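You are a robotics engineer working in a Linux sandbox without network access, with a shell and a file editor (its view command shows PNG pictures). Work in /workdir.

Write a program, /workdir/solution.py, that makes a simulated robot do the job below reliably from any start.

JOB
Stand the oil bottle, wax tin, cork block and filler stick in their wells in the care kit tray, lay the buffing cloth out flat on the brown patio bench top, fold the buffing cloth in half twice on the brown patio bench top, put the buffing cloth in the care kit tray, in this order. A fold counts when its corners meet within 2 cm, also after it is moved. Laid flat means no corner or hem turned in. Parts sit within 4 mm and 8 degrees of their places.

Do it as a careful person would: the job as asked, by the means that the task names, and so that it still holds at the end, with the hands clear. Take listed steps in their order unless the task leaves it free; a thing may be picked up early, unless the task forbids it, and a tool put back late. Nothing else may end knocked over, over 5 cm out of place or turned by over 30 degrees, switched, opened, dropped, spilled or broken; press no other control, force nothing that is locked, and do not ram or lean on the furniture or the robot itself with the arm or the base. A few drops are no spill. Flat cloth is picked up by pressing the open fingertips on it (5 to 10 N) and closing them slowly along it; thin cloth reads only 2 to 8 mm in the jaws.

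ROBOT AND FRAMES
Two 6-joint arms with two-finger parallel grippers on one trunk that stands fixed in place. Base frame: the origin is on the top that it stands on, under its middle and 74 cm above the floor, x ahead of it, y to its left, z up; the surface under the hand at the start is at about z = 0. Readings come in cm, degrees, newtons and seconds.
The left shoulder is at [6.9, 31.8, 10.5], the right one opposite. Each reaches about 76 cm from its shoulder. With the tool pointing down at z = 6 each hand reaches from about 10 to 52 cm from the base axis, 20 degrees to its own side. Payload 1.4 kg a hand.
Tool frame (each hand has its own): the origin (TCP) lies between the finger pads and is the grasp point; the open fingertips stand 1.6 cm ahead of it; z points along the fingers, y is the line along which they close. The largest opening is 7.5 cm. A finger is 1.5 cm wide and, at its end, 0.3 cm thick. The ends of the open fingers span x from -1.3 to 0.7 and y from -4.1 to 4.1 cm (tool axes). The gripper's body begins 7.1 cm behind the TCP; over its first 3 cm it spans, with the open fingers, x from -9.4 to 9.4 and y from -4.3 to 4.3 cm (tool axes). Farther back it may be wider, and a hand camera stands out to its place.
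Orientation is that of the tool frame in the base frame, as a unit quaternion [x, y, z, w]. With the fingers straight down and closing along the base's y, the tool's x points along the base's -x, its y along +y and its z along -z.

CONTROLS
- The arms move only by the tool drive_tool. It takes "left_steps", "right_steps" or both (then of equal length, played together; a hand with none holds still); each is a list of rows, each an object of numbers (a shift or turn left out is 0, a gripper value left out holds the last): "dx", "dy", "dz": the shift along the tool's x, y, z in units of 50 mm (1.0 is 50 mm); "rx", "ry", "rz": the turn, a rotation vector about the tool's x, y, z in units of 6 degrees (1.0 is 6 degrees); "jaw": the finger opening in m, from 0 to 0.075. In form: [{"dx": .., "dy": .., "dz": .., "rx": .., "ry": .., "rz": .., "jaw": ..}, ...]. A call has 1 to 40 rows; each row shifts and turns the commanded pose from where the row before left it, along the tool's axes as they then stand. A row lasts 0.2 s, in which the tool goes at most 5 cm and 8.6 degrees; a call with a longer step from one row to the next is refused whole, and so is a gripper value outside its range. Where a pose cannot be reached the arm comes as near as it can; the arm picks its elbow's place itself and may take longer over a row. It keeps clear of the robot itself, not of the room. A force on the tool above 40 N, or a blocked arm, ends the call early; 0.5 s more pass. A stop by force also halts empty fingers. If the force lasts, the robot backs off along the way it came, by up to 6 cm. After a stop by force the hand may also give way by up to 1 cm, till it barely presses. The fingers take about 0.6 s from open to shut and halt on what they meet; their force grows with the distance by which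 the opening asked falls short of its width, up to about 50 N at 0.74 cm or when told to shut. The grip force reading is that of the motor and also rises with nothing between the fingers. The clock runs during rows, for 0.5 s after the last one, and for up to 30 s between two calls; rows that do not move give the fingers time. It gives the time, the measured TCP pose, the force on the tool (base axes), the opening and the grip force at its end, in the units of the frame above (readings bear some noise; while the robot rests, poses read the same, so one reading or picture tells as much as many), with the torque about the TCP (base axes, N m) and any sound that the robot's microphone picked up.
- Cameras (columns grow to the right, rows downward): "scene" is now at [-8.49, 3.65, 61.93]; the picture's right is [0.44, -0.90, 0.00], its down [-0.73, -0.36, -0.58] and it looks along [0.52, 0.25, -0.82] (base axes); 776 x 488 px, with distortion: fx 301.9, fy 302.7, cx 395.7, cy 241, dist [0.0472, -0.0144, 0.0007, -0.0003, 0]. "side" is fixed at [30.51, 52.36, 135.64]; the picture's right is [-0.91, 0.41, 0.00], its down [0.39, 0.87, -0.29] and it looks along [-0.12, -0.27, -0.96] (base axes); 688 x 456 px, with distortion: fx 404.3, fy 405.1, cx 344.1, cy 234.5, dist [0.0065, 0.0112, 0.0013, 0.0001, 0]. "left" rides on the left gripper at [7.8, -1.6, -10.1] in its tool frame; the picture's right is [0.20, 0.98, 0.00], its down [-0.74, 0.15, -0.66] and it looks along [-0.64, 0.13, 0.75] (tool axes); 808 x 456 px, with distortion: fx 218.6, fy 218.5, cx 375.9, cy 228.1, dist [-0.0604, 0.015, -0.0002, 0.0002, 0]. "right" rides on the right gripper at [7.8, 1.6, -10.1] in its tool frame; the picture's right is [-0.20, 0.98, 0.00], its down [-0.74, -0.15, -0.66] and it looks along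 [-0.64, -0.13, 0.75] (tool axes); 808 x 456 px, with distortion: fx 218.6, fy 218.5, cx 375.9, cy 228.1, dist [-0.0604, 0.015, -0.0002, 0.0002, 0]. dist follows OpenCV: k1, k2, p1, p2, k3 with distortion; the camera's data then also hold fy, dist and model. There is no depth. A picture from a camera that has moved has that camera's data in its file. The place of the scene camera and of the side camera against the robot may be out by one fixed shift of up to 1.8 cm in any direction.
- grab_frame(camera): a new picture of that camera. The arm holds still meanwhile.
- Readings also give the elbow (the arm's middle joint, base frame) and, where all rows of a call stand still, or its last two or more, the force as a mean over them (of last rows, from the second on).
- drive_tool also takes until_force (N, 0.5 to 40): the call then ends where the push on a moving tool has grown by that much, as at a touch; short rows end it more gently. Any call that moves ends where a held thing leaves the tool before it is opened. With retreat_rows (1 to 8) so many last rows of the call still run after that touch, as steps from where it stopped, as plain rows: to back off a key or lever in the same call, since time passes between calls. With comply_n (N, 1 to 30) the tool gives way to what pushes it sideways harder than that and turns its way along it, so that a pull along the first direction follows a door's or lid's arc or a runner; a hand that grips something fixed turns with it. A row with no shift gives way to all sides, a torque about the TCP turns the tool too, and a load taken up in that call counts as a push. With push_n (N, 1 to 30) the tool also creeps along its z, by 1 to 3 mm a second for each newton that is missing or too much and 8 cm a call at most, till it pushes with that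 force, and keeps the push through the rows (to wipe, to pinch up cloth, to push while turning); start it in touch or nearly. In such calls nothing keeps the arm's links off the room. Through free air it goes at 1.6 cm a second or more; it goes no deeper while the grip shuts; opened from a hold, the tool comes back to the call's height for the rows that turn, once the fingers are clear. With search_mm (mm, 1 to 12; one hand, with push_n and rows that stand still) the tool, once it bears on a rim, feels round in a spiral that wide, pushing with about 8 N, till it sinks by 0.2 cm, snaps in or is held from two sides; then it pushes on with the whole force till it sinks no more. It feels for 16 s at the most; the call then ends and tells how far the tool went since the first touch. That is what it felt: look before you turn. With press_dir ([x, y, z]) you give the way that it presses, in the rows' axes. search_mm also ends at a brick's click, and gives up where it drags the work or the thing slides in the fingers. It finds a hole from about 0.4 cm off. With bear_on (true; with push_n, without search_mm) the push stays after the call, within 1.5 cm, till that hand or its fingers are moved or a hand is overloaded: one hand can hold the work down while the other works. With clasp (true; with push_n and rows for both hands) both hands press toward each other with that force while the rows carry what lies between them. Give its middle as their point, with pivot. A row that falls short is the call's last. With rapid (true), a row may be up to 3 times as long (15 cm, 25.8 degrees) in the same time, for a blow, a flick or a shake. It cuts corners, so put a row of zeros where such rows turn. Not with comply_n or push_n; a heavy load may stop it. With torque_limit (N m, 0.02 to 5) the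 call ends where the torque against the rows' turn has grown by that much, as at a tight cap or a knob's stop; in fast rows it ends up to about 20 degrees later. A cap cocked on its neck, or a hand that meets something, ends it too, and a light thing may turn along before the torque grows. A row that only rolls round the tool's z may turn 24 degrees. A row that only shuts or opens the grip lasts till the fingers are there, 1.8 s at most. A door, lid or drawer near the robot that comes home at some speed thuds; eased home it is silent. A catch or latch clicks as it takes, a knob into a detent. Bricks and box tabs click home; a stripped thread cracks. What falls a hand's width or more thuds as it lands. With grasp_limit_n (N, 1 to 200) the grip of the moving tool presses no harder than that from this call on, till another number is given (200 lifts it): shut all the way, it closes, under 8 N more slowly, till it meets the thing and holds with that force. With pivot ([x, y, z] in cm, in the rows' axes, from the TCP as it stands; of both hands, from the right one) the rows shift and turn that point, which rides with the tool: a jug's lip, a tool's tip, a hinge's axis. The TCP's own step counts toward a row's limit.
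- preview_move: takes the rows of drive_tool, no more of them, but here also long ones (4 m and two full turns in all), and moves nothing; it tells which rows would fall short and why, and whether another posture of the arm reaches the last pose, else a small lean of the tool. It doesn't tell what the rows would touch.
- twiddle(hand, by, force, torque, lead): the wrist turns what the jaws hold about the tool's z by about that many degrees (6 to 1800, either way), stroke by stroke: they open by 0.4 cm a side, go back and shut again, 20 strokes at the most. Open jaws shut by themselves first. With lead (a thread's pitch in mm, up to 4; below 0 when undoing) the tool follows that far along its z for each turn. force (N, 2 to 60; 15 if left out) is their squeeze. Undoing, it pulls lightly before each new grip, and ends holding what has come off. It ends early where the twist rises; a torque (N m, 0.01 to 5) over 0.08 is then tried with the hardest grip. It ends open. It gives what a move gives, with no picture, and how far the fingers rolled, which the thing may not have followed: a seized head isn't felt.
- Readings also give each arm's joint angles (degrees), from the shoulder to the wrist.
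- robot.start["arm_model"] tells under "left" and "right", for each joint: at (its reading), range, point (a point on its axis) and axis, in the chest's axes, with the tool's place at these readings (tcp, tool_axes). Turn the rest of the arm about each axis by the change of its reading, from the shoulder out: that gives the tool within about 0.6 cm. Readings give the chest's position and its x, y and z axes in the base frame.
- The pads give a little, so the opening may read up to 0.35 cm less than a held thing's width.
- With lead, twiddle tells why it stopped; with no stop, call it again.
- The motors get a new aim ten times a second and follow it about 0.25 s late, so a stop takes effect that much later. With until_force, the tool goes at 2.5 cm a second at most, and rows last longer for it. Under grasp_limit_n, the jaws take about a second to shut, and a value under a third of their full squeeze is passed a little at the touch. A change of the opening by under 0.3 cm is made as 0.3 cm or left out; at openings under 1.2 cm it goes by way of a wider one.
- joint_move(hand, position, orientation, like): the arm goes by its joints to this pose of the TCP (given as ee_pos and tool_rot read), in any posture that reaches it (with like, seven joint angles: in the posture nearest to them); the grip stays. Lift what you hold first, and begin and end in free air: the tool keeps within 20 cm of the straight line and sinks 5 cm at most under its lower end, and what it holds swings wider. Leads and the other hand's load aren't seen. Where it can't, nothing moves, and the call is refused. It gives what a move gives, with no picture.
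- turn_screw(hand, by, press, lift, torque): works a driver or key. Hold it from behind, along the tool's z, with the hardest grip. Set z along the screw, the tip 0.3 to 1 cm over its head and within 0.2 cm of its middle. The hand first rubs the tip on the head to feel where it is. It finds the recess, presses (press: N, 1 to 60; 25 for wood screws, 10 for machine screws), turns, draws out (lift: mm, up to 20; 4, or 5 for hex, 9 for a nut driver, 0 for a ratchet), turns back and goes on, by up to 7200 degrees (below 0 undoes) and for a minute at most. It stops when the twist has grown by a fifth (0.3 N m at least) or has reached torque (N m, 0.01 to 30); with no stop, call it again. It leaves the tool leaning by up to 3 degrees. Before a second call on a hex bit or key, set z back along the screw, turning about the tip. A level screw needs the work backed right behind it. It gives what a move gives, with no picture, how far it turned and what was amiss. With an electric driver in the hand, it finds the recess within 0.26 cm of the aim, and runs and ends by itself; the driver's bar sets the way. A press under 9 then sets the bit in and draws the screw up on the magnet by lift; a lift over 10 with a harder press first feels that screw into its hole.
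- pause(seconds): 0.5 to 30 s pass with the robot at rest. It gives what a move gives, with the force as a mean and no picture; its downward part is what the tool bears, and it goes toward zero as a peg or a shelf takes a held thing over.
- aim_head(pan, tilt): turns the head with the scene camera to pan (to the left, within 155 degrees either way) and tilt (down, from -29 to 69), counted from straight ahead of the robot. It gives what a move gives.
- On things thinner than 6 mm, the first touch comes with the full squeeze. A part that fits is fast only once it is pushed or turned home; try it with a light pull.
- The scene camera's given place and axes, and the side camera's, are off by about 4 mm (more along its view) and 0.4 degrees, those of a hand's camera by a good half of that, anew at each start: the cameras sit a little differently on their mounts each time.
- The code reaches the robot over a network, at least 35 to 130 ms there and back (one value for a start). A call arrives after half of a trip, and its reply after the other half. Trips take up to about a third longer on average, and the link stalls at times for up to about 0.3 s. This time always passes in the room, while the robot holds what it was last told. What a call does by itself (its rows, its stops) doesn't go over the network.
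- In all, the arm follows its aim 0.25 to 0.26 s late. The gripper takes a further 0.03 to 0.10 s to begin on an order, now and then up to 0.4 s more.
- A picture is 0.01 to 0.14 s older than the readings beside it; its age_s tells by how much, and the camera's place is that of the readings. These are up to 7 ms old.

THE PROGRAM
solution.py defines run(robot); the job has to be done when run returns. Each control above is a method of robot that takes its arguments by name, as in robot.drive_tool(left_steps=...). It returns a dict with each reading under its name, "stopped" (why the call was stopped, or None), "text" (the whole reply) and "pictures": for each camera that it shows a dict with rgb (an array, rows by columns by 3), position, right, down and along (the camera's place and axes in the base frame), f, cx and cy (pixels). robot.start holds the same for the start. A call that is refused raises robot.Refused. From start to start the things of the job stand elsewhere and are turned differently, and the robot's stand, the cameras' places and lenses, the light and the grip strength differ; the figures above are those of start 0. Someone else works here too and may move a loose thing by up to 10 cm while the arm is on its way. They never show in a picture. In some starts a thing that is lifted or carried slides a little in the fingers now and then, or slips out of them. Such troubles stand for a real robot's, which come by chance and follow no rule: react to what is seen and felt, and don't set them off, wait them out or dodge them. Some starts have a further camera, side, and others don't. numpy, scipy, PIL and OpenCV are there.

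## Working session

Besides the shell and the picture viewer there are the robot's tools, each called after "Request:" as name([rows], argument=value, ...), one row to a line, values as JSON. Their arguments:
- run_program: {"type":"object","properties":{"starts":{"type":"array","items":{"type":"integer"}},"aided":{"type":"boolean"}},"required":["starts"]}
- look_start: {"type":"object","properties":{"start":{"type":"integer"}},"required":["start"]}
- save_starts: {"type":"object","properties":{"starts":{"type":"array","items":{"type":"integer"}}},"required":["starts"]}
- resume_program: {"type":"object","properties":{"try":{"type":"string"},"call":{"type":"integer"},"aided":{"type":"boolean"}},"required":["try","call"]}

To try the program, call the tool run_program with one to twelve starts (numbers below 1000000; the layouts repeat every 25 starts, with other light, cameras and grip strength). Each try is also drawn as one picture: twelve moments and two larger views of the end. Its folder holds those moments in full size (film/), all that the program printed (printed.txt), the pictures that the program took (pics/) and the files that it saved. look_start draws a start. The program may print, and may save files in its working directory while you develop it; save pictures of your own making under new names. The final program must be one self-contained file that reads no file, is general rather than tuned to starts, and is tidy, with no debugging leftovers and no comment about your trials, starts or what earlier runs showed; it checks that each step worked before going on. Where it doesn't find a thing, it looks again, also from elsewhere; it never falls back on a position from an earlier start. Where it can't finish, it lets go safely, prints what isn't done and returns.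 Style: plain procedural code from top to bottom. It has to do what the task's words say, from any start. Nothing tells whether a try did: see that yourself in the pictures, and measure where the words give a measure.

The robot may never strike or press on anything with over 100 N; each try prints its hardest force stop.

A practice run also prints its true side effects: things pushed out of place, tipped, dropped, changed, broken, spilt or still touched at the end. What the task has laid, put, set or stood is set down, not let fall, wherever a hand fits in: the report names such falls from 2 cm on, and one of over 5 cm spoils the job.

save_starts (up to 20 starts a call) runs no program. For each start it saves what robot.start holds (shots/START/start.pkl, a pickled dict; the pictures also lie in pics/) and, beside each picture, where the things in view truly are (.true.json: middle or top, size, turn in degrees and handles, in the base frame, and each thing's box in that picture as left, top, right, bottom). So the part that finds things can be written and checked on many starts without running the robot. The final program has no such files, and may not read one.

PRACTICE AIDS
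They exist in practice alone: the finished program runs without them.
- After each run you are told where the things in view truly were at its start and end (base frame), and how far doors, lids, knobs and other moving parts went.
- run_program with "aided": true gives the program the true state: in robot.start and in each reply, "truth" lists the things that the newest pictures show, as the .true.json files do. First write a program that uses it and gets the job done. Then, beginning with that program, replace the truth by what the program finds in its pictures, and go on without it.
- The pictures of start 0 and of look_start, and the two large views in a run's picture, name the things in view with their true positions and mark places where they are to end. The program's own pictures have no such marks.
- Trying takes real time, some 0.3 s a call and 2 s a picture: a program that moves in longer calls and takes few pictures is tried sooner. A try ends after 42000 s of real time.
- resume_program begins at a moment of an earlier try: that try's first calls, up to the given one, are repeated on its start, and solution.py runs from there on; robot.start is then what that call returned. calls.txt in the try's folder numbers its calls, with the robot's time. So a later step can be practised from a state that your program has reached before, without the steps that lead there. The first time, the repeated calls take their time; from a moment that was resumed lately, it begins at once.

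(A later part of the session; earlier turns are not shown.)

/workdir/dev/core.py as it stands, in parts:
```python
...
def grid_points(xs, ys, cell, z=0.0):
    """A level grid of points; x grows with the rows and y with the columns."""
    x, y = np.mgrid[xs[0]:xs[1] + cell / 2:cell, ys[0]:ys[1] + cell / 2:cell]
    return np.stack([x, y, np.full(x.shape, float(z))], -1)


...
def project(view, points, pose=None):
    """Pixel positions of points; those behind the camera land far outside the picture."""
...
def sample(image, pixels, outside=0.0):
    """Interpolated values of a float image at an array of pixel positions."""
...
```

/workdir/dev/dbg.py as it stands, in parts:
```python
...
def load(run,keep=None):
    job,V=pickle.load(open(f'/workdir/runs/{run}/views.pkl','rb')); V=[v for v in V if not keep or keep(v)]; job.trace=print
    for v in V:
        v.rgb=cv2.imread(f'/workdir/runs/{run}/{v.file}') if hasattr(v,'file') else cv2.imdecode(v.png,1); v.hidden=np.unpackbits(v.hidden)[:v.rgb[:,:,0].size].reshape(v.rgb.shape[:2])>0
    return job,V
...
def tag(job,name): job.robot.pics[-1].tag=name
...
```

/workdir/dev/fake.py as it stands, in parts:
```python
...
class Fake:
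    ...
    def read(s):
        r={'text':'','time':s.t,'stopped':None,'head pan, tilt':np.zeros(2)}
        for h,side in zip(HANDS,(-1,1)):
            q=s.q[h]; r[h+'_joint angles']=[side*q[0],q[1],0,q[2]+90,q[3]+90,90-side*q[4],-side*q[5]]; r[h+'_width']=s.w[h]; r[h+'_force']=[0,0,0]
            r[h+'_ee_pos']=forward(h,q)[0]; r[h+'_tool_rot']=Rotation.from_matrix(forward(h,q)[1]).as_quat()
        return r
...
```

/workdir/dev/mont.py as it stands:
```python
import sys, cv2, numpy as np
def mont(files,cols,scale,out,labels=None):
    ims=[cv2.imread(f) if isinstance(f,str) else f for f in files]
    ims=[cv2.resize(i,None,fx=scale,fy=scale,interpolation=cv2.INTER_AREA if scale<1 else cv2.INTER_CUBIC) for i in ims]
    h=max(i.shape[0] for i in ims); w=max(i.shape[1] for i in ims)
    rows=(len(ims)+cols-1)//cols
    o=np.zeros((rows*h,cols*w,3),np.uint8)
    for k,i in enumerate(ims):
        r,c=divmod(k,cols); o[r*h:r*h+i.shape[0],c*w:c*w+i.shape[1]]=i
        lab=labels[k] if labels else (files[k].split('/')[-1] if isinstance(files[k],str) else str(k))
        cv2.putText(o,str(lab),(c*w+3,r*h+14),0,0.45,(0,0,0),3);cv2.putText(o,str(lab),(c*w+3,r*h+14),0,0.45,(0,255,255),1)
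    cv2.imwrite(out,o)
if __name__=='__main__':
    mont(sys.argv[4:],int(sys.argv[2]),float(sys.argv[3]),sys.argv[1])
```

```bash
cd /workdir/dev; cat fl.py; cat fl2.py
```

```text
"""fl.py runprefix lo hi [cols]: top-down scene views of flatten steps with cover in range"""
from show import *
import re
ims=[];lab=[]
for d in sorted(sum([glob.glob(f'/workdir/runs/{r}*') for r in sys.argv[1].split(',')],[])):
    run=d.split('/')[-1]; job,V=load(run,lambda v:v.cam=='scene' and v.tag and v.tag[:4] in('flat','turn'))
    L=open(d+'/log.txt').read().splitlines(); prev={}; last=''
    for l in L:
        if l.startswith('lay '): last='OUT' if 'True' in l else 'IN'
        if l.startswith('@'): prev[int(l.split()[0][1:])]=(last,l); last='-'
    for v in V:
        k=int(re.search(r'\d+',v.tag)[0]); how,l=prev[k]; c=float(v.tag.split()[1])
        if how=='-' or not float(sys.argv[2])<=c<=float(sys.argv[3]): continue
        G=grid_points((12,62),(-48,2),.19,.2)[::-1,::-1]; im=np.ascontiguousarray(sample(v.rgb.astype(np.float32),project(v,G))[...,::-1]); im=np.clip(im*235/np.percentile(im[...,2],97),0,255).astype(np.uint8)
        for i,p in enumerate(v.truth['buffing cloth']['own_corners']): cv2.circle(im,(int((2-p[1])/.19),int((62-p[0])/.19)),2,(255,0,0) if i%2 else (0,0,255),-1)
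        ims.append(im); lab.append(f"{run[-3:]}.{k} {how} {c} {re.search(r'cover (\S+)',l)[1]}")
mont(ims,int(sys.argv[4]) if len(sys.argv)>4 else 7,1,'/workdir/dev/m1.png',lab)
"""fl2.py runprefix how lo: before/after pairs of lays"""
from show import *
import re
ims=[];lab=[]
def pic(v):
    c=.23; G=grid_points((8,62),(-50,4),c,.2)[::-1,::-1]; im=np.ascontiguousarray(sample(v.rgb.astype(np.float32),project(v,G))[...,::-1]); im=np.clip(im*235/np.percentile(im[...,2],97),0,255).astype(np.uint8); px=lambda p:(int((4-p[1])/c),int((62-p[0])/c))
    for i,p in enumerate(v.truth['buffing cloth']['own_corners']): cv2.circle(im,px(p),2,(255,0,0) if i%2 else (0,0,255),-1)
    return im,px
for d in sorted(sum([glob.glob(f'/workdir/runs/{r}*') for r in sys.argv[1].split(',')],[])):
    run=d.split('/')[-1]; job,V=load(run,lambda v:v.cam=='scene' and v.tag and v.tag[:4] in('flat','turn'))
    V={int(re.search(r'\d+',v.tag)[0]):v for v in V}; B=re.split(r'^@',open(d+'/log.txt').read(),flags=re.M)[1:]
    for b in B:
        k=int(b.split()[0]); m=re.search(r'^lay .* (True|False)',b,re.M)
        if not m or k+1 not in V or 'TROUBLE' in b or (m[1]=='True')!=(sys.argv[2]=='OUT') or not float(sys.argv[3])<=float(V[k+1].tag.split()[1])<=float((sys.argv+[1])[4]): continue
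        im,px=pic(V[k])
        for h,p in getattr(V[k],'spots',{}).items(): cv2.line(im,*[px(tip_of(p)+s*2*p[1][:,1]) for s in (1,-1)],(0,160,0) if h=='left' else (255,0,255),2)
        a=re.search(r'^apart (.*)',b,re.M)[1].replace(' ','').replace('),(',' ').replace('[(',' ').replace(')]','')
        ims+=[im,pic(V[k+1])[0]]; lab+=[f"{run[-3:]}.{k} "+' '.join(re.findall(r'pinch (.)\w+ .* w (\S+)',b) and [x+y for x,y in re.findall(r'pinch (.)\w+ .* w (\S+)',b)]),V[k+1].tag.split()[1]+' '+a]
mont(ims,8,1,'/workdir/dev/m1.png',lab)
```

```bash
cd /workdir/dev; python3 fl2.py 207_start185,207_start194 IN 0.8
```

```text
(no output)
```

View /workdir/dev/m1.png

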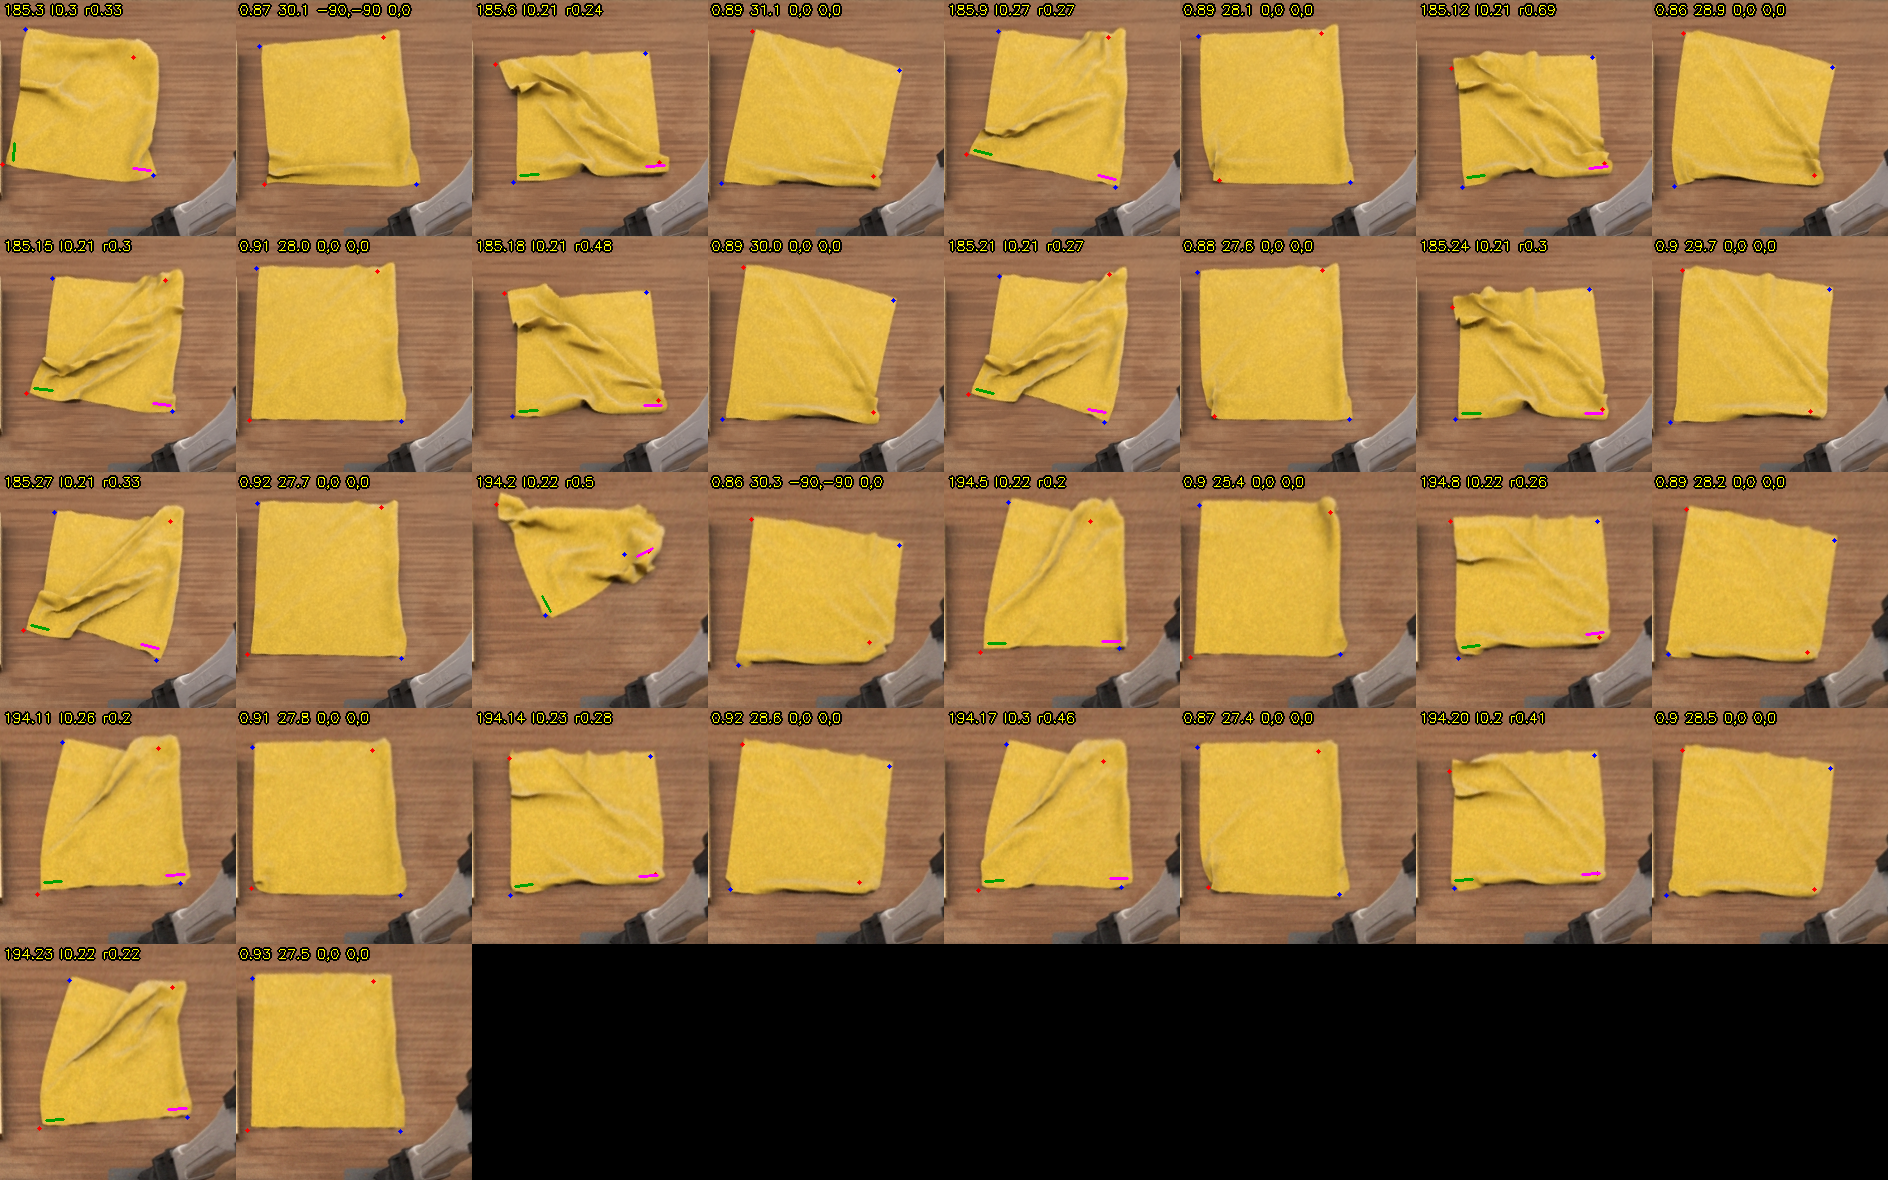

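```bash
cd /workdir/dev; python3 fl2.py 207_start187,207_start188,207_start193,207_start196 IN 0.3
```

```text
(no output)
```

View /workdir/dev/m1.png

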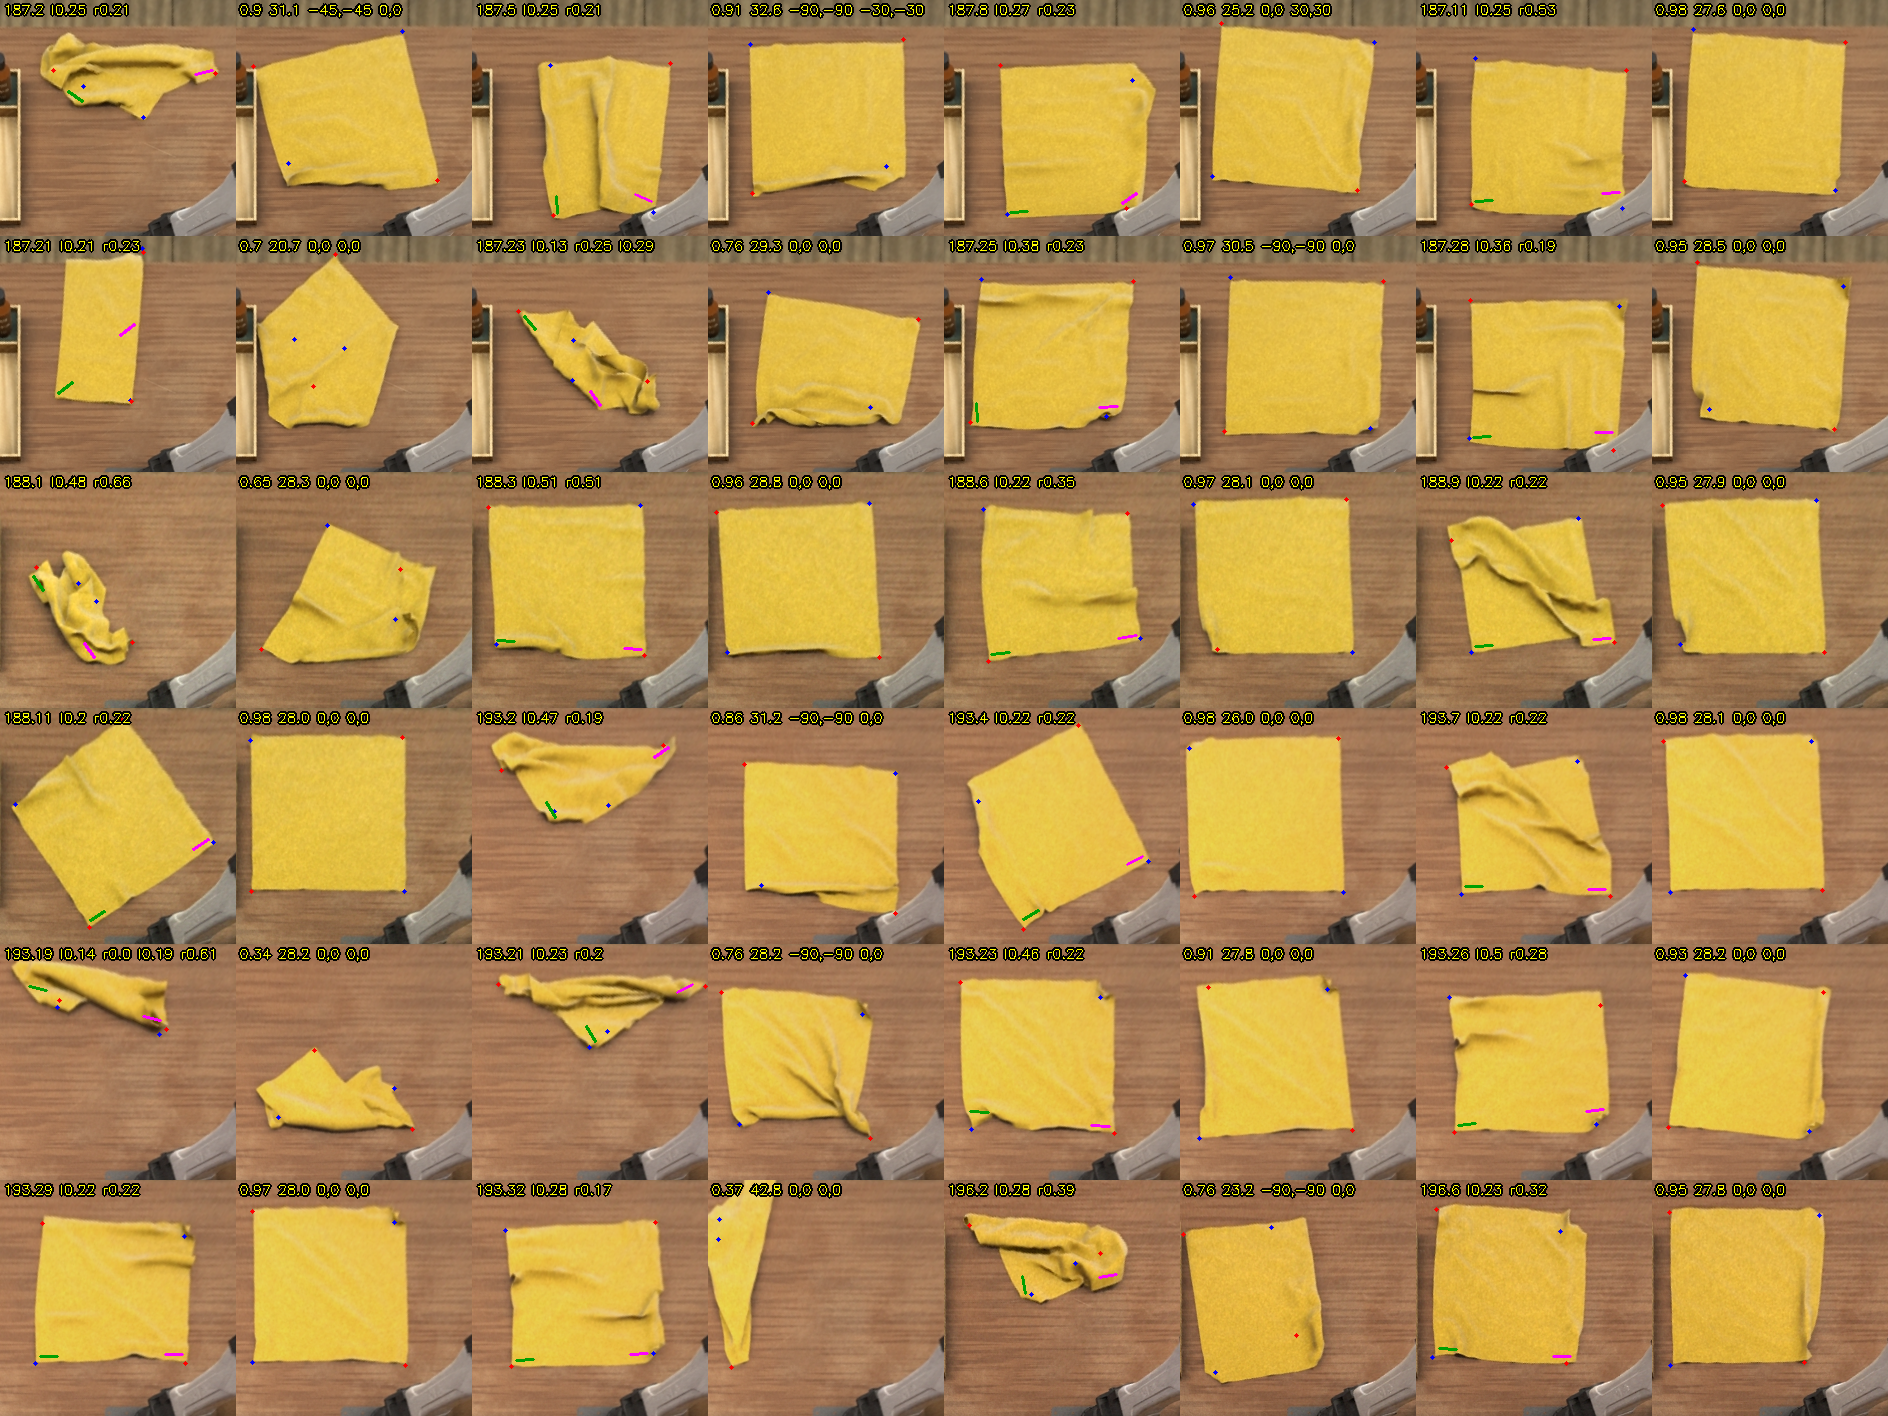

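```bash
cd /workdir/dev; cat > ear.py <<'E'
import sys,re,glob,numpy as np
for d in sorted(glob.glob(f'../runs/{sys.argv[1]}_*')):
    L=open(d+'/log.txt').read().splitlines(); S=[(l.split()[1],np.array(eval(L[i+1][5:])),l) for i,l in enumerate(L[:-1]) if l.startswith('@') and L[i+1].startswith('   C')]
    for i,(n,C,l) in enumerate(S):
        if n=='ear' and S[i-1][0]!='ear':
            j=next(j for j in range(i,len(S)) if S[j][0]!='ear'); A,B=S[i-1][1],S[j][1]; m=A.mean(0); o=np.argsort(np.arctan2(*(A-m)[:,1::-1].T)%(2*np.pi))
            print(d[-3:],*['%.1f>%.1f %s'%(A[k,2],B[k,2],(B[k]-A[k])[:2].round(1)) for k in o],re.search(r'gaps (\[.*?\])',S[i-1][2])[1],sep=' | ')
E
python3 ear.py 207; python3 st.py 207 | cut -c1-200; cat st.py
```

```text
186 | 0.4>0.3 [0. 0.] | 0.1>0.1 [0. 0.] | 0.1>0.1 [0. 0.] | 0.4>0.4 [0. 0.] | [1.  0.  0.5 0.8]
187 | 0.1>0.1 [0. 0.] | 1.2>1.2 [0. 0.] | 0.1>0.1 [0. 0.] | 0.2>0.2 [0. 0.] | [0.9 0.8 1.1 0.2]
188 | 1.0>0.8 [0.1 0. ] | 0.3>0.3 [0. 0.] | 0.1>0.1 [0. 0.] | 0.1>0.1 [0. 0.] | [0.3 0.2 0.2 0.8]
189 | 0.4>0.4 [0.  0.1] | 0.2>0.2 [0.1 0. ] | 0.1>0.1 [0. 0.] | 0.1>0.1 [ 0.  -0.1] | [0.4 0.1 0.5 0.9]
190 | 0.1>0.1 [0.6 0. ] | 0.1>0.1 [0.4 0. ] | 0.1>0.1 [0.1 0.3] | 0.9>0.9 [0.1 0. ] | [0.5 0.1 0.5 0.1]
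191 | 0.1>0.1 [0.1 0. ] | 0.4>0.4 [0. 0.] | 0.1>0.1 [0. 0.] | 0.1>0.1 [0. 0.] | [0.7 0.1 0.5 0.9]
192 | 0.3>0.2 [0. 0.] | 0.1>0.1 [0. 0.] | 1.1>1.1 [0. 0.] | 0.1>0.1 [0. 0.] | [0.5 0.1 0.7 0.7]
193 | 0.1>0.1 [0.1 0.1] | 0.1>0.1 [0. 0.] | 0.3>0.3 [0. 0.] | 0.9>1.0 [ 0.1 -0.2] | [0.8 0.1 0.4 1. ]
195 | 0.3>0.3 [ 0.  -0.1] | 0.1>0.1 [0. 0.] | 0.1>0.1 [0. 0.] | 0.1>0.1 [0. 0.] | [0.7 0.2 0.7 0.4]
196 | 0.1>0.2 [0.6 0. ] | 0.1>0.1 [0. 0.] | 0.1>0.1 [0. 0.] | 0.1>0.1 [ 0.  -0.1] | [1.3 0.3 1.2 0.9]
== 207_start185
== 207_start186
   stow  478 [ 56.  -29.2   0.1] [ 0.2 -0.6  0.2] [-0.2  0.2  0.3] [ 0.3 -0.4  0.6] MAX 0.9 18.4 18.4 17.7 19.4 [1.6, 7.49]
   stow  486 [ 32.9 -38.8   0.1] [-0.4 -0.6  0.1] [0.  0.3 0.2] [-0.4 -0.4  0.4] MAX 1.0 18.1 17.6 19.2 18.1 [1.6, 7.49]
   stow  494 [ 28.9 -37.8   0.1] [-0.5 -0.4  0.1] [0.  0.3 0.2] [-0.8 -0.2  0.4] MAX 1.0 18.  17.5 19.2 17.9 [1.6, 7.49]
   stow  502 [ 25.1 -36.5   0.1] [-0.7 -0.3  0. ] [0.1 0.3 0.2] [-1.   0.   0.2] MAX 1.1 17.9 17.6 19.1 17.9 [1.6, 7.49]
   sshut 520 [ 25.3 -36.9   0.1] [-0.9 -0.3  0. ] [0.1 0.3 0.2] [-1.3  0.2  0.3] MAX 1.4  [0.42, 7.49]
   sin   527 [18.3  2.   0.8] [-0.6  2.5 -0.1] [0.7 2.7 0.2] [-0.8  3.1  0.2] MAX 3.2  [2.2, 7.49]
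   stow  529 [18.3  2.   0.8] [-0.6  2.5 -0.1] [0.7 2.7 0.2] [-0.8  3.1  0.2] MAX 3.2 16.8 19.5 18.8 16.9 [2.2, 7.49]
== 207_start187
== 207_start188
   stow  497 [ 55.3 -30.    0.1] [-0.2  0.1  0.3] [-0.1 -0.6  0.6] [0.7 0.2 0.6] MAX 1.1 19.1 18.7 17.5 18.8 [1.63, 7.48]
   stow  505 [ 32.  -36.2   0.1] [-0.1  0.2  0.2] [-0.4 -0.3  0.5] [ 0.7 -0.2  0.7] MAX 1.1 18.5 17.6 18.7 18.6 [1.63, 7.48]
   stow  513 [ 28.7 -35.3   0.1] [0.  0.2 0.2] [-0.4 -0.3  0.5] [ 0.3 -0.3  0.7] MAX 0.8 18.3 17.4 18.8 18.5 [1.63, 7.48]
   stow  521 [ 21.1 -32.3   0.1] [0.1 0.2 0.2] [-0.6 -0.1  0.5] [ 0.  -0.4  0.6] MAX 0.8 18.4 17.1 18.4 18.5 [1.63, 7.48]
   sshut 539 [ 21.5 -33.6   0.1] [0.1 0.2 0.2] [-0.5 -0.1  0.4] [ 0.  -0.3  0.6] MAX 0.7  [0.62, 7.48]
   sin   546 [19.7  8.1  0.7] [0.  0.4 0.2] [-1.   0.5  0.4] [-0.7  0.4  0.5] MAX 1.2  [2.22, 7.48]
   stow  548 [19.7  8.1  0.7] [0.  0.4 0.2] [-1.   0.5  0.4] [-0.7  0.4  0.5] MAX 1.2 17.7 16.9 19.  18.1 [2.22, 7.48]
== 207_start189
   stow  415 [ 53.8 -30.2   0.1] [-0.3  0.   0.2] [0.4 0.2 0.3] [0.4 0.7 0.5] MAX 1.0 18.6 18.6 17.7 18.  [1.63, 7.46]
   stow  423 [ 19.6 -31.8   0.1] [-0.1  0.3  0.2] [ 0.1 -0.4  0.3] [ 0.3 -0.1  0.5] MAX 0.7 18.4 17.8 17.5 17.6 [1.63, 7.46]
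   sshut 439 [ 19.6 -32.3   0.1] [0.  0.3 0.2] [ 0.1 -0.4  0.3] [0.3 0.  0.5] MAX 0.7  [0.53, 7.46]
   sin   446 [19.5  8.2  0.7] [0.  0.1 0.1] [-0.1 -0.4  0.3] [ 0.2 -0.1  0.5] MAX 0.5  [2.21, 7.46]
   stow  448 [19.5  8.2  0.7] [0.  0.1 0.1] [-0.1 -0.4  0.3] [ 0.2 -0.1  0.5] MAX 0.5 17.9 18.  17.5 17.6 [2.21, 7.46]
== 207_start190
   stow  407 [ 53.  -30.3   0.1] [0.3 0.2 0.2] [-0.9 -0.3  0.5] [-0.3 -0.3  1.3] MAX 1.4 19.1 18.3 16.7 19.1 [1.55, 7.5]
   stow  415 [ 25.2 -34.9   0.1] [ 0.3 -0.2  0.1] [-0.6  0.4  0.1] [-0.5  0.1  0.7] MAX 1.1 18.2 16.9 18.5 18.2 [1.55, 7.5]
   stow  423 [ 21.3 -32.9   0.1] [ 0.2 -0.2  0.1] [-0.6  0.3  0.1] [-0.7  0.2  0.6] MAX 1.1 18.1 17.  18.4 18.1 [1.55, 7.5]
   sshut 441 [ 21.3 -33.1   0.1] [ 0.1 -0.1  0.1] [-0.6  0.1  0.1] [-0.8  0.2  0.5] MAX 1.0  [0.42, 7.5]
   sin   448 [19.4  7.   0.7] [0.1 2.2 0.2] [-0.7  2.8  0.1] [-0.9  3.3  0.5] MAX 3.5  [2.22, 7.5]
   stow  450 [19.4  7.   0.7] [0.1 2.2 0.2] [-0.7  2.8  0.1] [-0.9  3.3  0.5] MAX 3.5 17.8 19.8 18.9 16.8 [2.22, 7.5]
== 207_start191
   stow  445 [ 56.  -30.2   0.1] [ 0.  -0.2  0.2] [-0.8 -1.5  0.8] [-0.9 -0.9  1.1] MAX 1.9 17.7 18.6 18.1 19.7 [1.61, 7.46]
   stow  453 [ 27.3 -35.4   0.1] [-0.2 -0.1  0.3] [-1.7  0.2  0.3] [-3.   1.6  1.6] MAX 3.8 17.8 18.5 20.  17.  [1.61, 7.46]
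   stow  461 [ 22.8 -33.7   0.1] [-0.2  0.   0.3] [-1.6  0.7  0.3] [-2.6  2.4  1.5] MAX 3.8 17.6 18.4 19.9 17.3 [1.61, 7.46]
   sshut 479 [ 22.8 -33.9   0.1] [-0.2  0.   0.3] [-1.6  0.7  0.2] [-2.8  2.4  1.4] MAX 3.9  [0.63, 7.46]
   sin   486 [20.2  8.2  0.7] [-0.1 -0.2  0.2] [-1.8  0.6  0.1] [-2.5  1.9  0.8] MAX 3.2  [2.24, 7.46]
   stow  488 [20.2  8.2  0.7] [-0.1 -0.2  0.2] [-1.8  0.6  0.1] [-2.5  1.9  0.8] MAX 3.2 17.1 17.8 20.2 18.1 [2.24, 7.46]
== 207_start192
   stow  490 [ 56.  -29.5   0.1] [-0.8  0.1  0.3] [ 0.3 -0.1  0.5] [-0.4  0.5  1.6] MAX 1.7 18.2 18.5 17.1 19.  [1.59, 7.51]
   stow  498 [ 32.9 -36.7   0.1] [-0.5  0.6  0.3] [ 0.  -0.3  0.5] [0.  0.7 1.7] MAX 1.8 18.3 17.1 18.8 17.7 [1.59, 7.51]
   stow  506 [ 27.9 -35.5   0.1] [-0.3  0.7  0.2] [-0.1 -0.4  0.4] [-0.6  0.7  1.6] MAX 1.8 17.9 17.2 18.7 17.7 [1.59, 7.51]
   stow  514 [ 25.5 -34.7   0.1] [-0.2  0.8  0.2] [-0.1 -0.3  0.4] [-1.3  1.   1.4] MAX 2.2 17.7 17.5 19.1 17.8 [1.59, 7.51]
   sshut 532 [ 25.9 -35.6   0.1] [-0.2  0.7  0.3] [-0.2 -0.2  0.5] [-1.4  1.1  1.4] MAX 2.3  [0.38, 7.51]
   sin   539 [17.7  7.   0.8] [0.  2.6 0.1] [-0.5  2.4  0.3] [-0.5  4.1  1.3] MAX 4.3  [2.16, 7.51]
   stow  541 [17.7  7.   0.8] [0.  2.6 0.1] [-0.5  2.4  0.3] [-0.5  4.1  1.3] MAX 4.3 16.7 19.6 18.9 17.3 [2.16, 7.51]
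== 207_start193
== 207_start194
== 207_start195
   stow  406 [ 55.9 -29.7   0.1] [-0.6  0.   0.2] [-0.2 -0.4  0.2] [-0.4  0.4  0.5] MAX 0.9 17.9 18.4 18.  18.7 [1.65, 7.5]
   stow  414 [ 28.9 -36.2   0.1] [-0.3  0.5  0.2] [-0.4 -0.1  0.2] [-0.4  0.7  0.5] MAX 0.9 17.8 18.2 18.7 17.8 [1.65, 7.5]
   stow  422 [ 21.9 -33.4   0.1] [0.  0.5 0.2] [-0.5  0.1  0.2] [-0.1  0.8  0.5] MAX 0.9 17.6 18.  18.4 17.9 [1.65, 7.5]
   sshut 440 [ 21.9 -33.5   0.1] [-0.1  0.5  0.2] [-0.5  0.1  0.2] [-0.2  0.8  0.5] MAX 1.0  [0.36, 7.5]
   sin   447 [19.9 13.2  0.7] [0.  0.1 0.2] [-0.6 -0.2  0.3] [-0.1  0.4  0.5] MAX 0.8  [2.16, 7.5]
   stow  449 [19.9 13.2  0.7] [0.  0.1 0.2] [-0.6 -0.2  0.3] [-0.1  0.4  0.5] MAX 0.8 17.4 17.8 18.1 18.1 [2.16, 7.5]
== 207_start196
   stow  515 [ 55.8 -30.4   0.3] [-0.1  0.3  0.2] [-0.3 -0.3  0.5] [-0.8 -0.8  0.5] MAX 1.3 18.  18.3 17.5 19.  [1.59, 7.45]
   stow  523 [ 35.  -36.    0.3] [0.1 0.2 0.2] [-0.4 -0.1  0.4] [-1.1 -0.2  0.3] MAX 1.3 17.9 18.2 17.6 18.9 [1.59, 7.45]
   stow  531 [ 30.1 -35.5   0.2] [0.1 0.3 0.2] [-1.   0.2  0.4] [-1.1  0.2  0.2] MAX 1.2 17.7 18.  19.3 17.7 [1.59, 7.45]
   stow  539 [ 24.9 -34.3   0.2] [0.2 0.2 0.2] [-1.2  0.5  0.3] [-1.1  0.5  0.1] MAX 1.4 17.7 17.9 19.2 17.7 [1.59, 7.45]
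   sshut 557 [ 24.9 -34.3   0.2] [0.2 0.1 0.2] [-1.2  0.4  0.3] [-1.1  0.4  0.1] MAX 1.4  [0.35, 7.45]
   sin   564 [20.4  8.3  0.8] [0.1 0.  0.2] [-1.4  0.5  0.4] [-1.3  0.5  0.2] MAX 1.6  [2.23, 7.45]
   stow  566 [20.4  8.3  0.8] [0.1 0.  0.2] [-1.4  0.5  0.4] [-1.3  0.5  0.2] MAX 1.6 17.5 17.6 19.  18.3 [2.23, 7.45]
import sys,glob,re,numpy as np
np.set_printoptions(precision=1,suppress=True,linewidth=200)
for f in sorted(glob.glob(f'/workdir/runs/{sys.argv[1]}*/log.txt')):
    L=open(f).read().splitlines(); o=None; print('==',f.split('/')[-2])
    for l,n in zip(L,L[1:]):
        if l.startswith('@') and l.split()[1] in('stow','sshut','sin'):
            C=np.array(eval(n[5:]))
            if o is None: o=np.argsort(C[:,2])
            C=C[o]; m=re.search(r'sides \[(.*?)\]',l)
            print('  ',l.split()[1].ljust(5),l.split()[3],C[0],*(C[1:]-C[0]),'MAX %.1f'%max(np.linalg.norm(a-b) for a in C for b in C),m[1] if m else '',l.split(' w ')[1])
```

```bash
cd /workdir/dev; cat show.py | head -40; grep -h -A1 "^@.* ear" ../runs/207_start{188,190,193}/log.txt | cut -c1-150; grep -h -B3 "^@.* ear" ../runs/207_start{188,190,193}/log.txt | grep -E "corner|aim"
cat > t151.py <<'E'
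from show import *
ims=[];lab=[]
for s in (186,190,192,188,195,196):
    job,V=load(f'207_start{s}',lambda v:v.tag and (v.tag.startswith('sshut') or v.tag.startswith('sin') or v.tag=='pb0'))
    for v in V:
        if v.cam=='left' and v.tag=='sshut': ims.append(v.rgb[60:360,150:600,::-1]); lab.append(f'{s} {v.tag}')
    for v in V:
        if v.cam=='scene' and v.tag.startswith('sshut'):
            G=grid_points((14,44),(-45,0),.1,.2)[::-1,::-1]; ims.append(sample(v.rgb.astype(np.float32),project(v,G))[:300,:450,::-1].astype(np.uint8)); lab.append('')
    v=[v for v in V if v.tag=='pb0']; ims.append(cv2.resize(v[0].rgb[:360,100:640,::-1],(450,300)) if v else ims[-1]*0); lab.append('')
mont([np.ascontiguousarray(i) for i in ims],3,.8,'m1.png',lab)
E
python3 t151.py
```

```text
"""show.py run[,run] [tagfilter] : top views of the logged scene/side pictures"""
import sys; sys.path.insert(0,'/workdir/dev')
from dbg import *
from mont import mont
import glob
def top(v,xs=(5,65),ys=(-58,12),cell=.22,z=0.2):
    G=grid_points(xs,ys,cell,z)[::-1,::-1]; im=sample(v.rgb.astype(np.float32),project(v,G)).astype(np.uint8)[:,:,::-1].copy()
    t=v.truth.get('buffing cloth')
    if t:
        for k,p in enumerate(t['own_corners']):
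            p=on_plane(v,project(v,np.array(p,float)),z); c=(int((G[0,0,1]-p[1])/cell),int((G[0,0,0]-p[0])/cell)); cv2.circle(im,c,2,(0,0,255),-1); cv2.putText(im,str(k),(c[0]+3,c[1]),0,.4,(255,0,0),1)
    for h,p in getattr(v,'spots',{}).items():
        a,b=[tip_of(p)+s*2*p[1][:,1] for s in (1,-1)]; cv2.line(im,*[(int((G[0,0,1]-q[1])/cell),int((G[0,0,0]-q[0])/cell)) for q in (a,b)],(0,160,0) if h=='left' else (255,0,255),2)
    return im
if __name__=='__main__':
    ims=[];lab=[]; tags=sys.argv[2].split(',') if len(sys.argv)>2 else None
    for d in sorted(sum([glob.glob(f'/workdir/runs/{r}*') for r in sys.argv[1].split(',')],[])):
        run=d.split('/')[-1]; job,V=load(run,lambda v:v.tag)
        for v in V:
            if v.tag and (not tags or any(v.tag.startswith(t) for t in tags)):
                if v.cam=='side': v.pose=v.given[0]+job.scene_error[:3],v.given[1]
                ims.append(top(v) if v.cam not in HANDS else cv2.resize(v.rgb[20:340,170:580,::-1],(319,273))); lab.append(run[9:]+' '+v.tag)
    mont(ims,int(sys.argv[3]) if len(sys.argv)>3 else min(5,len(ims)),float(sys.argv[4]) if len(sys.argv)>4 else 1,'/workdir/dev/m1.png',lab)
@14 ear call 381 t 810 open 0.99 pairs [35.  35.1 35.3 35.3 49.7 49.8] w [1.28, 0.0]
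   C [[19.9, 0.4, 0.3], [54.9, 0.7, 0.1], [55.3, -34.6, 0.1], [20.0, -34.7, 0.1]]
--
@15 ear call 391 t 827 open 0.99 pairs [34.9 35.1 35.2 35.3 49.6 49.8] w [1.28, 0.0]
   C [[19.9, 0.4, 0.3], [54.8, 0.6, 0.8], [55.3, -34.6, 0.0], [20.0, -34.7, 0.1]]
--
@7 ear call 291 t 589 open 1.0 pairs [34.5 34.9 35.1 35.6 49.1 50. ] w [4.54, 0.0]
   C [[19.3, -34.5, 0.1], [19.6, 0.0, 0.1], [55.2, 0.3, 0.1], [54.2, -34.8, 0.9]]
--
@8 ear call 301 t 606 open 1.0 pairs [34.5 35.  35.2 35.6 49.1 50.1] w [4.54, 0.0]
   C [[19.3, -34.5, 0.1], [19.6, 0.0, 0.1], [55.2, 0.4, 0.1], [54.3, -34.8, 0.7]]
--
@10 ear call 313 t 633 open 0.99 pairs [34.6 34.6 35.  35.1 48.7 49.8] w [1.3, 0.0]
   C [[54.4, 1.1, 0.0], [19.4, -0.2, 0.1], [20.4, -35.3, 0.3], [54.9, -33.5, 0.9]]
--
@11 ear call 323 t 650 open 0.99 pairs [34.4 34.6 35.1 35.1 48.5 50. ] w [1.3, 0.0]
   C [[54.5, 1.2, 0.1], [19.4, -0.2, 0.1], [20.4, -35.3, 0.3], [54.7, -33.4, 0.9]]
aim right [0.7  0.05 0.  ] [ 0.25  0.17 -0.04 -0.58] 45 0.2
    edge 13    edge 0    edge 13    edge 4  corner right [-0.14 -0.43]
aim right [ 0.69 -0.55  0.  ] [ 0.39  0.15 -0.07 -0.66] 41 0.2
    edge 1    edge 9    edge 1    edge 13  corner right [-0.   -0.01]
aim right [0.49 0.49 0.  ] [ 0.04  0.17 -0.02 -0.21] 44 0.1
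    edge 11    edge 0    edge 12    edge 0  corner right [-0.06 -0.  ]
aim right [0.79 0.29 0.  ] [ 0.17 -0.03 -0.04  0.16] 44 0.2
    edge 3    edge 12    edge 3    edge 13  corner right [-0.24  0.21]
aim right [0.65 0.1  0.  ] [ 0.17 -0.   -0.05 -0.1 ] 23 0.2
    edge 7    edge 5    edge 13    edge 4  corner right [ 0.04 -0.64]
aim right [ 0.59 -0.44  0.  ] [ 0.18  0.1  -0.04 -0.56] 42 0.3
    edge 3    edge 12    edge 3    edge 13  corner right [-0.5  -0.03]
```

View /workdir/dev/m1.png

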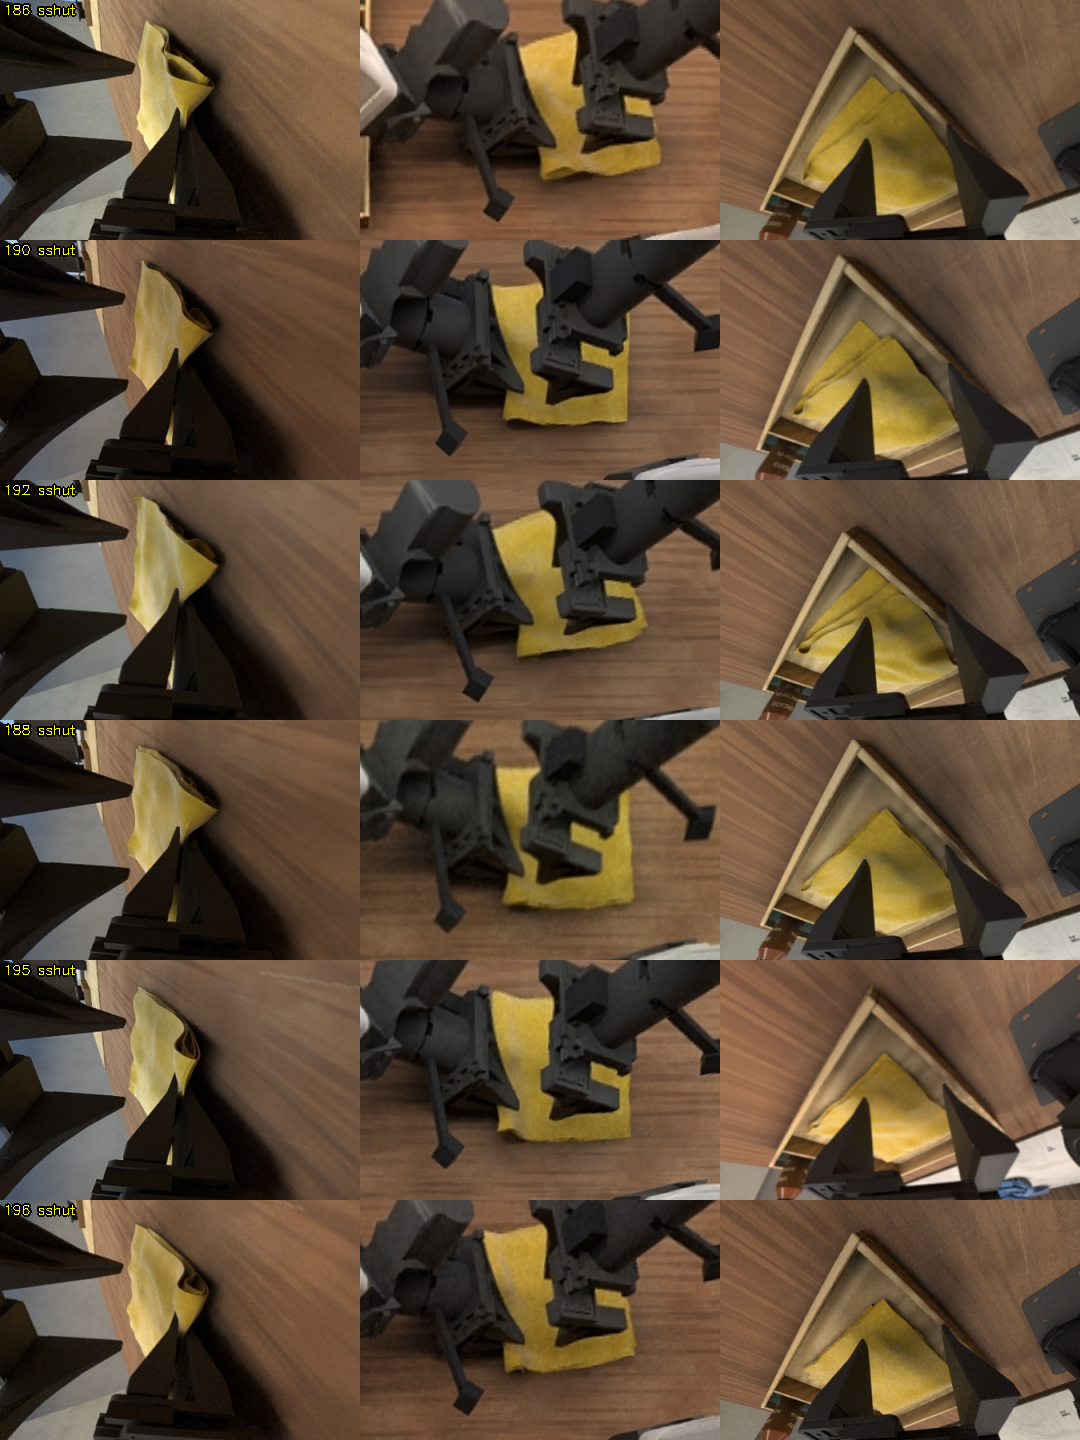

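```bash
cd /workdir/dev; sed -n '/^def lower/,/^def follow_tray/p' src/64_stand.py; grep -n -A22 "^plan cork" ../runs/207_start187/log.txt | cut -c1-170 | head -40
```

```text
def lower(job, hand, pose):
    """Take a part down to its seat, circling a little if it bears on the rim; tells whether it got there."""
    def height():
        job.trace("down", tool(job, hand)[0] - pose[0])
        return (tool(job, hand)[0] - pose[0])[2]

    glide(job, {hand: [above(pose, 0.4)]}, 0.6)
    for radius in (0.2, 0.4, 0.65, 0.9):
        if height() > 1.1:
            ring = [at_height(radius * direction(angle), 0.3) for angle in range(0, 360, 45)] + [0.3 * UP]
            follow(job, {hand: [must_reach(job, hand, (pose[0] + offset, pose[1])) for offset in ring]})
    if height() < 1.35:
        glide(job, {hand: [above(pose, -0.4)]}, 0.6)
    return height() < 0.9


def insert(job, part, plan, grip):
    """Bring a held part over its well, line the two up by the hand's camera and lower it in."""
    hand, lip = plan.hand, RACK_TOP - TRAY_FLOOR
    for short, high in ((12, 6), (16, 8), (8, 8), (14, 8)):
        # The grip is checked short of the well, whose rim could be taken for the part's foot.
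        position, axes = above(tool_over(part, plan.goal, grip, plan.goal_axes), high)
        travel(job, {hand: within_reach(job, hand, (position - at_height(short * direction(bearing(hand, position)), 0), axes))})
        grip = see_held(job, hand, part, grip)
        travel(job, {hand: above(tool_over(part, plan.goal, grip, plan.goal_axes), 5)})
        for height in (lip + 1.6, lip + 0.7, lip + 0.5, None):
            seat = see_seat(job, hand, part, grip)
            pose = tool_over(part, seat, grip, plan.goal_axes)
            off = place_points(invert(seat), compose(tool(job, hand), grip)[0])
            job.trace("off", off, rotvec(seat[1].T @ tool(job, hand)[1] @ grip[1]))
            if height is None or (norm(off[:2]) < 0.16 and off[2] < lip + 1.0):
                break
            come_to(job, {hand: above(pose, height)})
        if lower(job, hand, pose):
            release(job, plan)
            job.places[part.name] = seat_pose(job, part)
            return
        lift(job, hand, 6)
    raise Trouble(f"the {part.name} doesn't go into its well")


def follow_tray(job, view):
69:plan cork block [24. -9.  0.] left 4.6 12 270 5.6 [48.68 11.53 -0.03] [0. 0. 1.]
70-hover 0.75 [ 0.22 -0.44 -0.16]
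71-held [0.66 0.99 0.86 0.82 1.01] [-0.57 -0.11  0.35] [ 0.23 -1.8  -0.18]
72-held [1.   0.94 0.9  0.82 0.9 ] [-0.02 -0.03  0.01] [ 0.07 -0.01 -0.21]
73-tray [0.01 0.   0.  ]
74-known oil bottle 0.83 0.43
75-known wax tin 0.87 0.58
76-known cork block 0.43 0.41
77-known cork block 0.45 0.02
78-spot cork block False 1.56
79-known filler stick 0.77 0.7
80:plan cork block [39.2  16.98  0.6 ] left 4.6 8 180 3.6 [23.25 -8.6  -0.01] [-0. -0.  1.]
81-hover 0.69 [-0.34  0.07  0.04]
82-held [0.63 0.95 0.86 0.87 0.98] [-0.44 -0.13  0.12] [ 0.09 -2.67 -0.03]
83-held [0.74 0.79 0.71 0.63 0.68] [ 0.03 -0.14 -0.08] [-0.04 -0.24 -0.12]
84-off [-0.72  0.06  4.9 ] [ -0.12  -0.49 179.82]
85-off [-0.2  -0.11  3.47] [ -0.39   0.42 179.93]
86-off [-0.08 -0.07  2.45] [  -0.49   -0.01 -179.94]
87-down [0.15 0.01 1.16]
88-down [0.23 0.01 1.12]
89-down [0.29 0.04 1.13]
90-down [0.26 0.08 1.1 ]
91-down [ 0.29 -0.08  1.09]
92-down [ 0.45 -0.26  0.74]
93-tray [-0.01 -0.    0.  ]
94-known oil bottle 0.85 0.42
95-known wax tin 0.85 0.58
96-known cork block 0.69 0.61
97-known filler stick 0.75 0.7
98-DONE cork block 310.6 170
99-tray [0. 0. 0.]
100-known oil bottle 0.83 0.41
101-known wax tin 0.85 0.58
102-known cork block 0.68 0.62
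```

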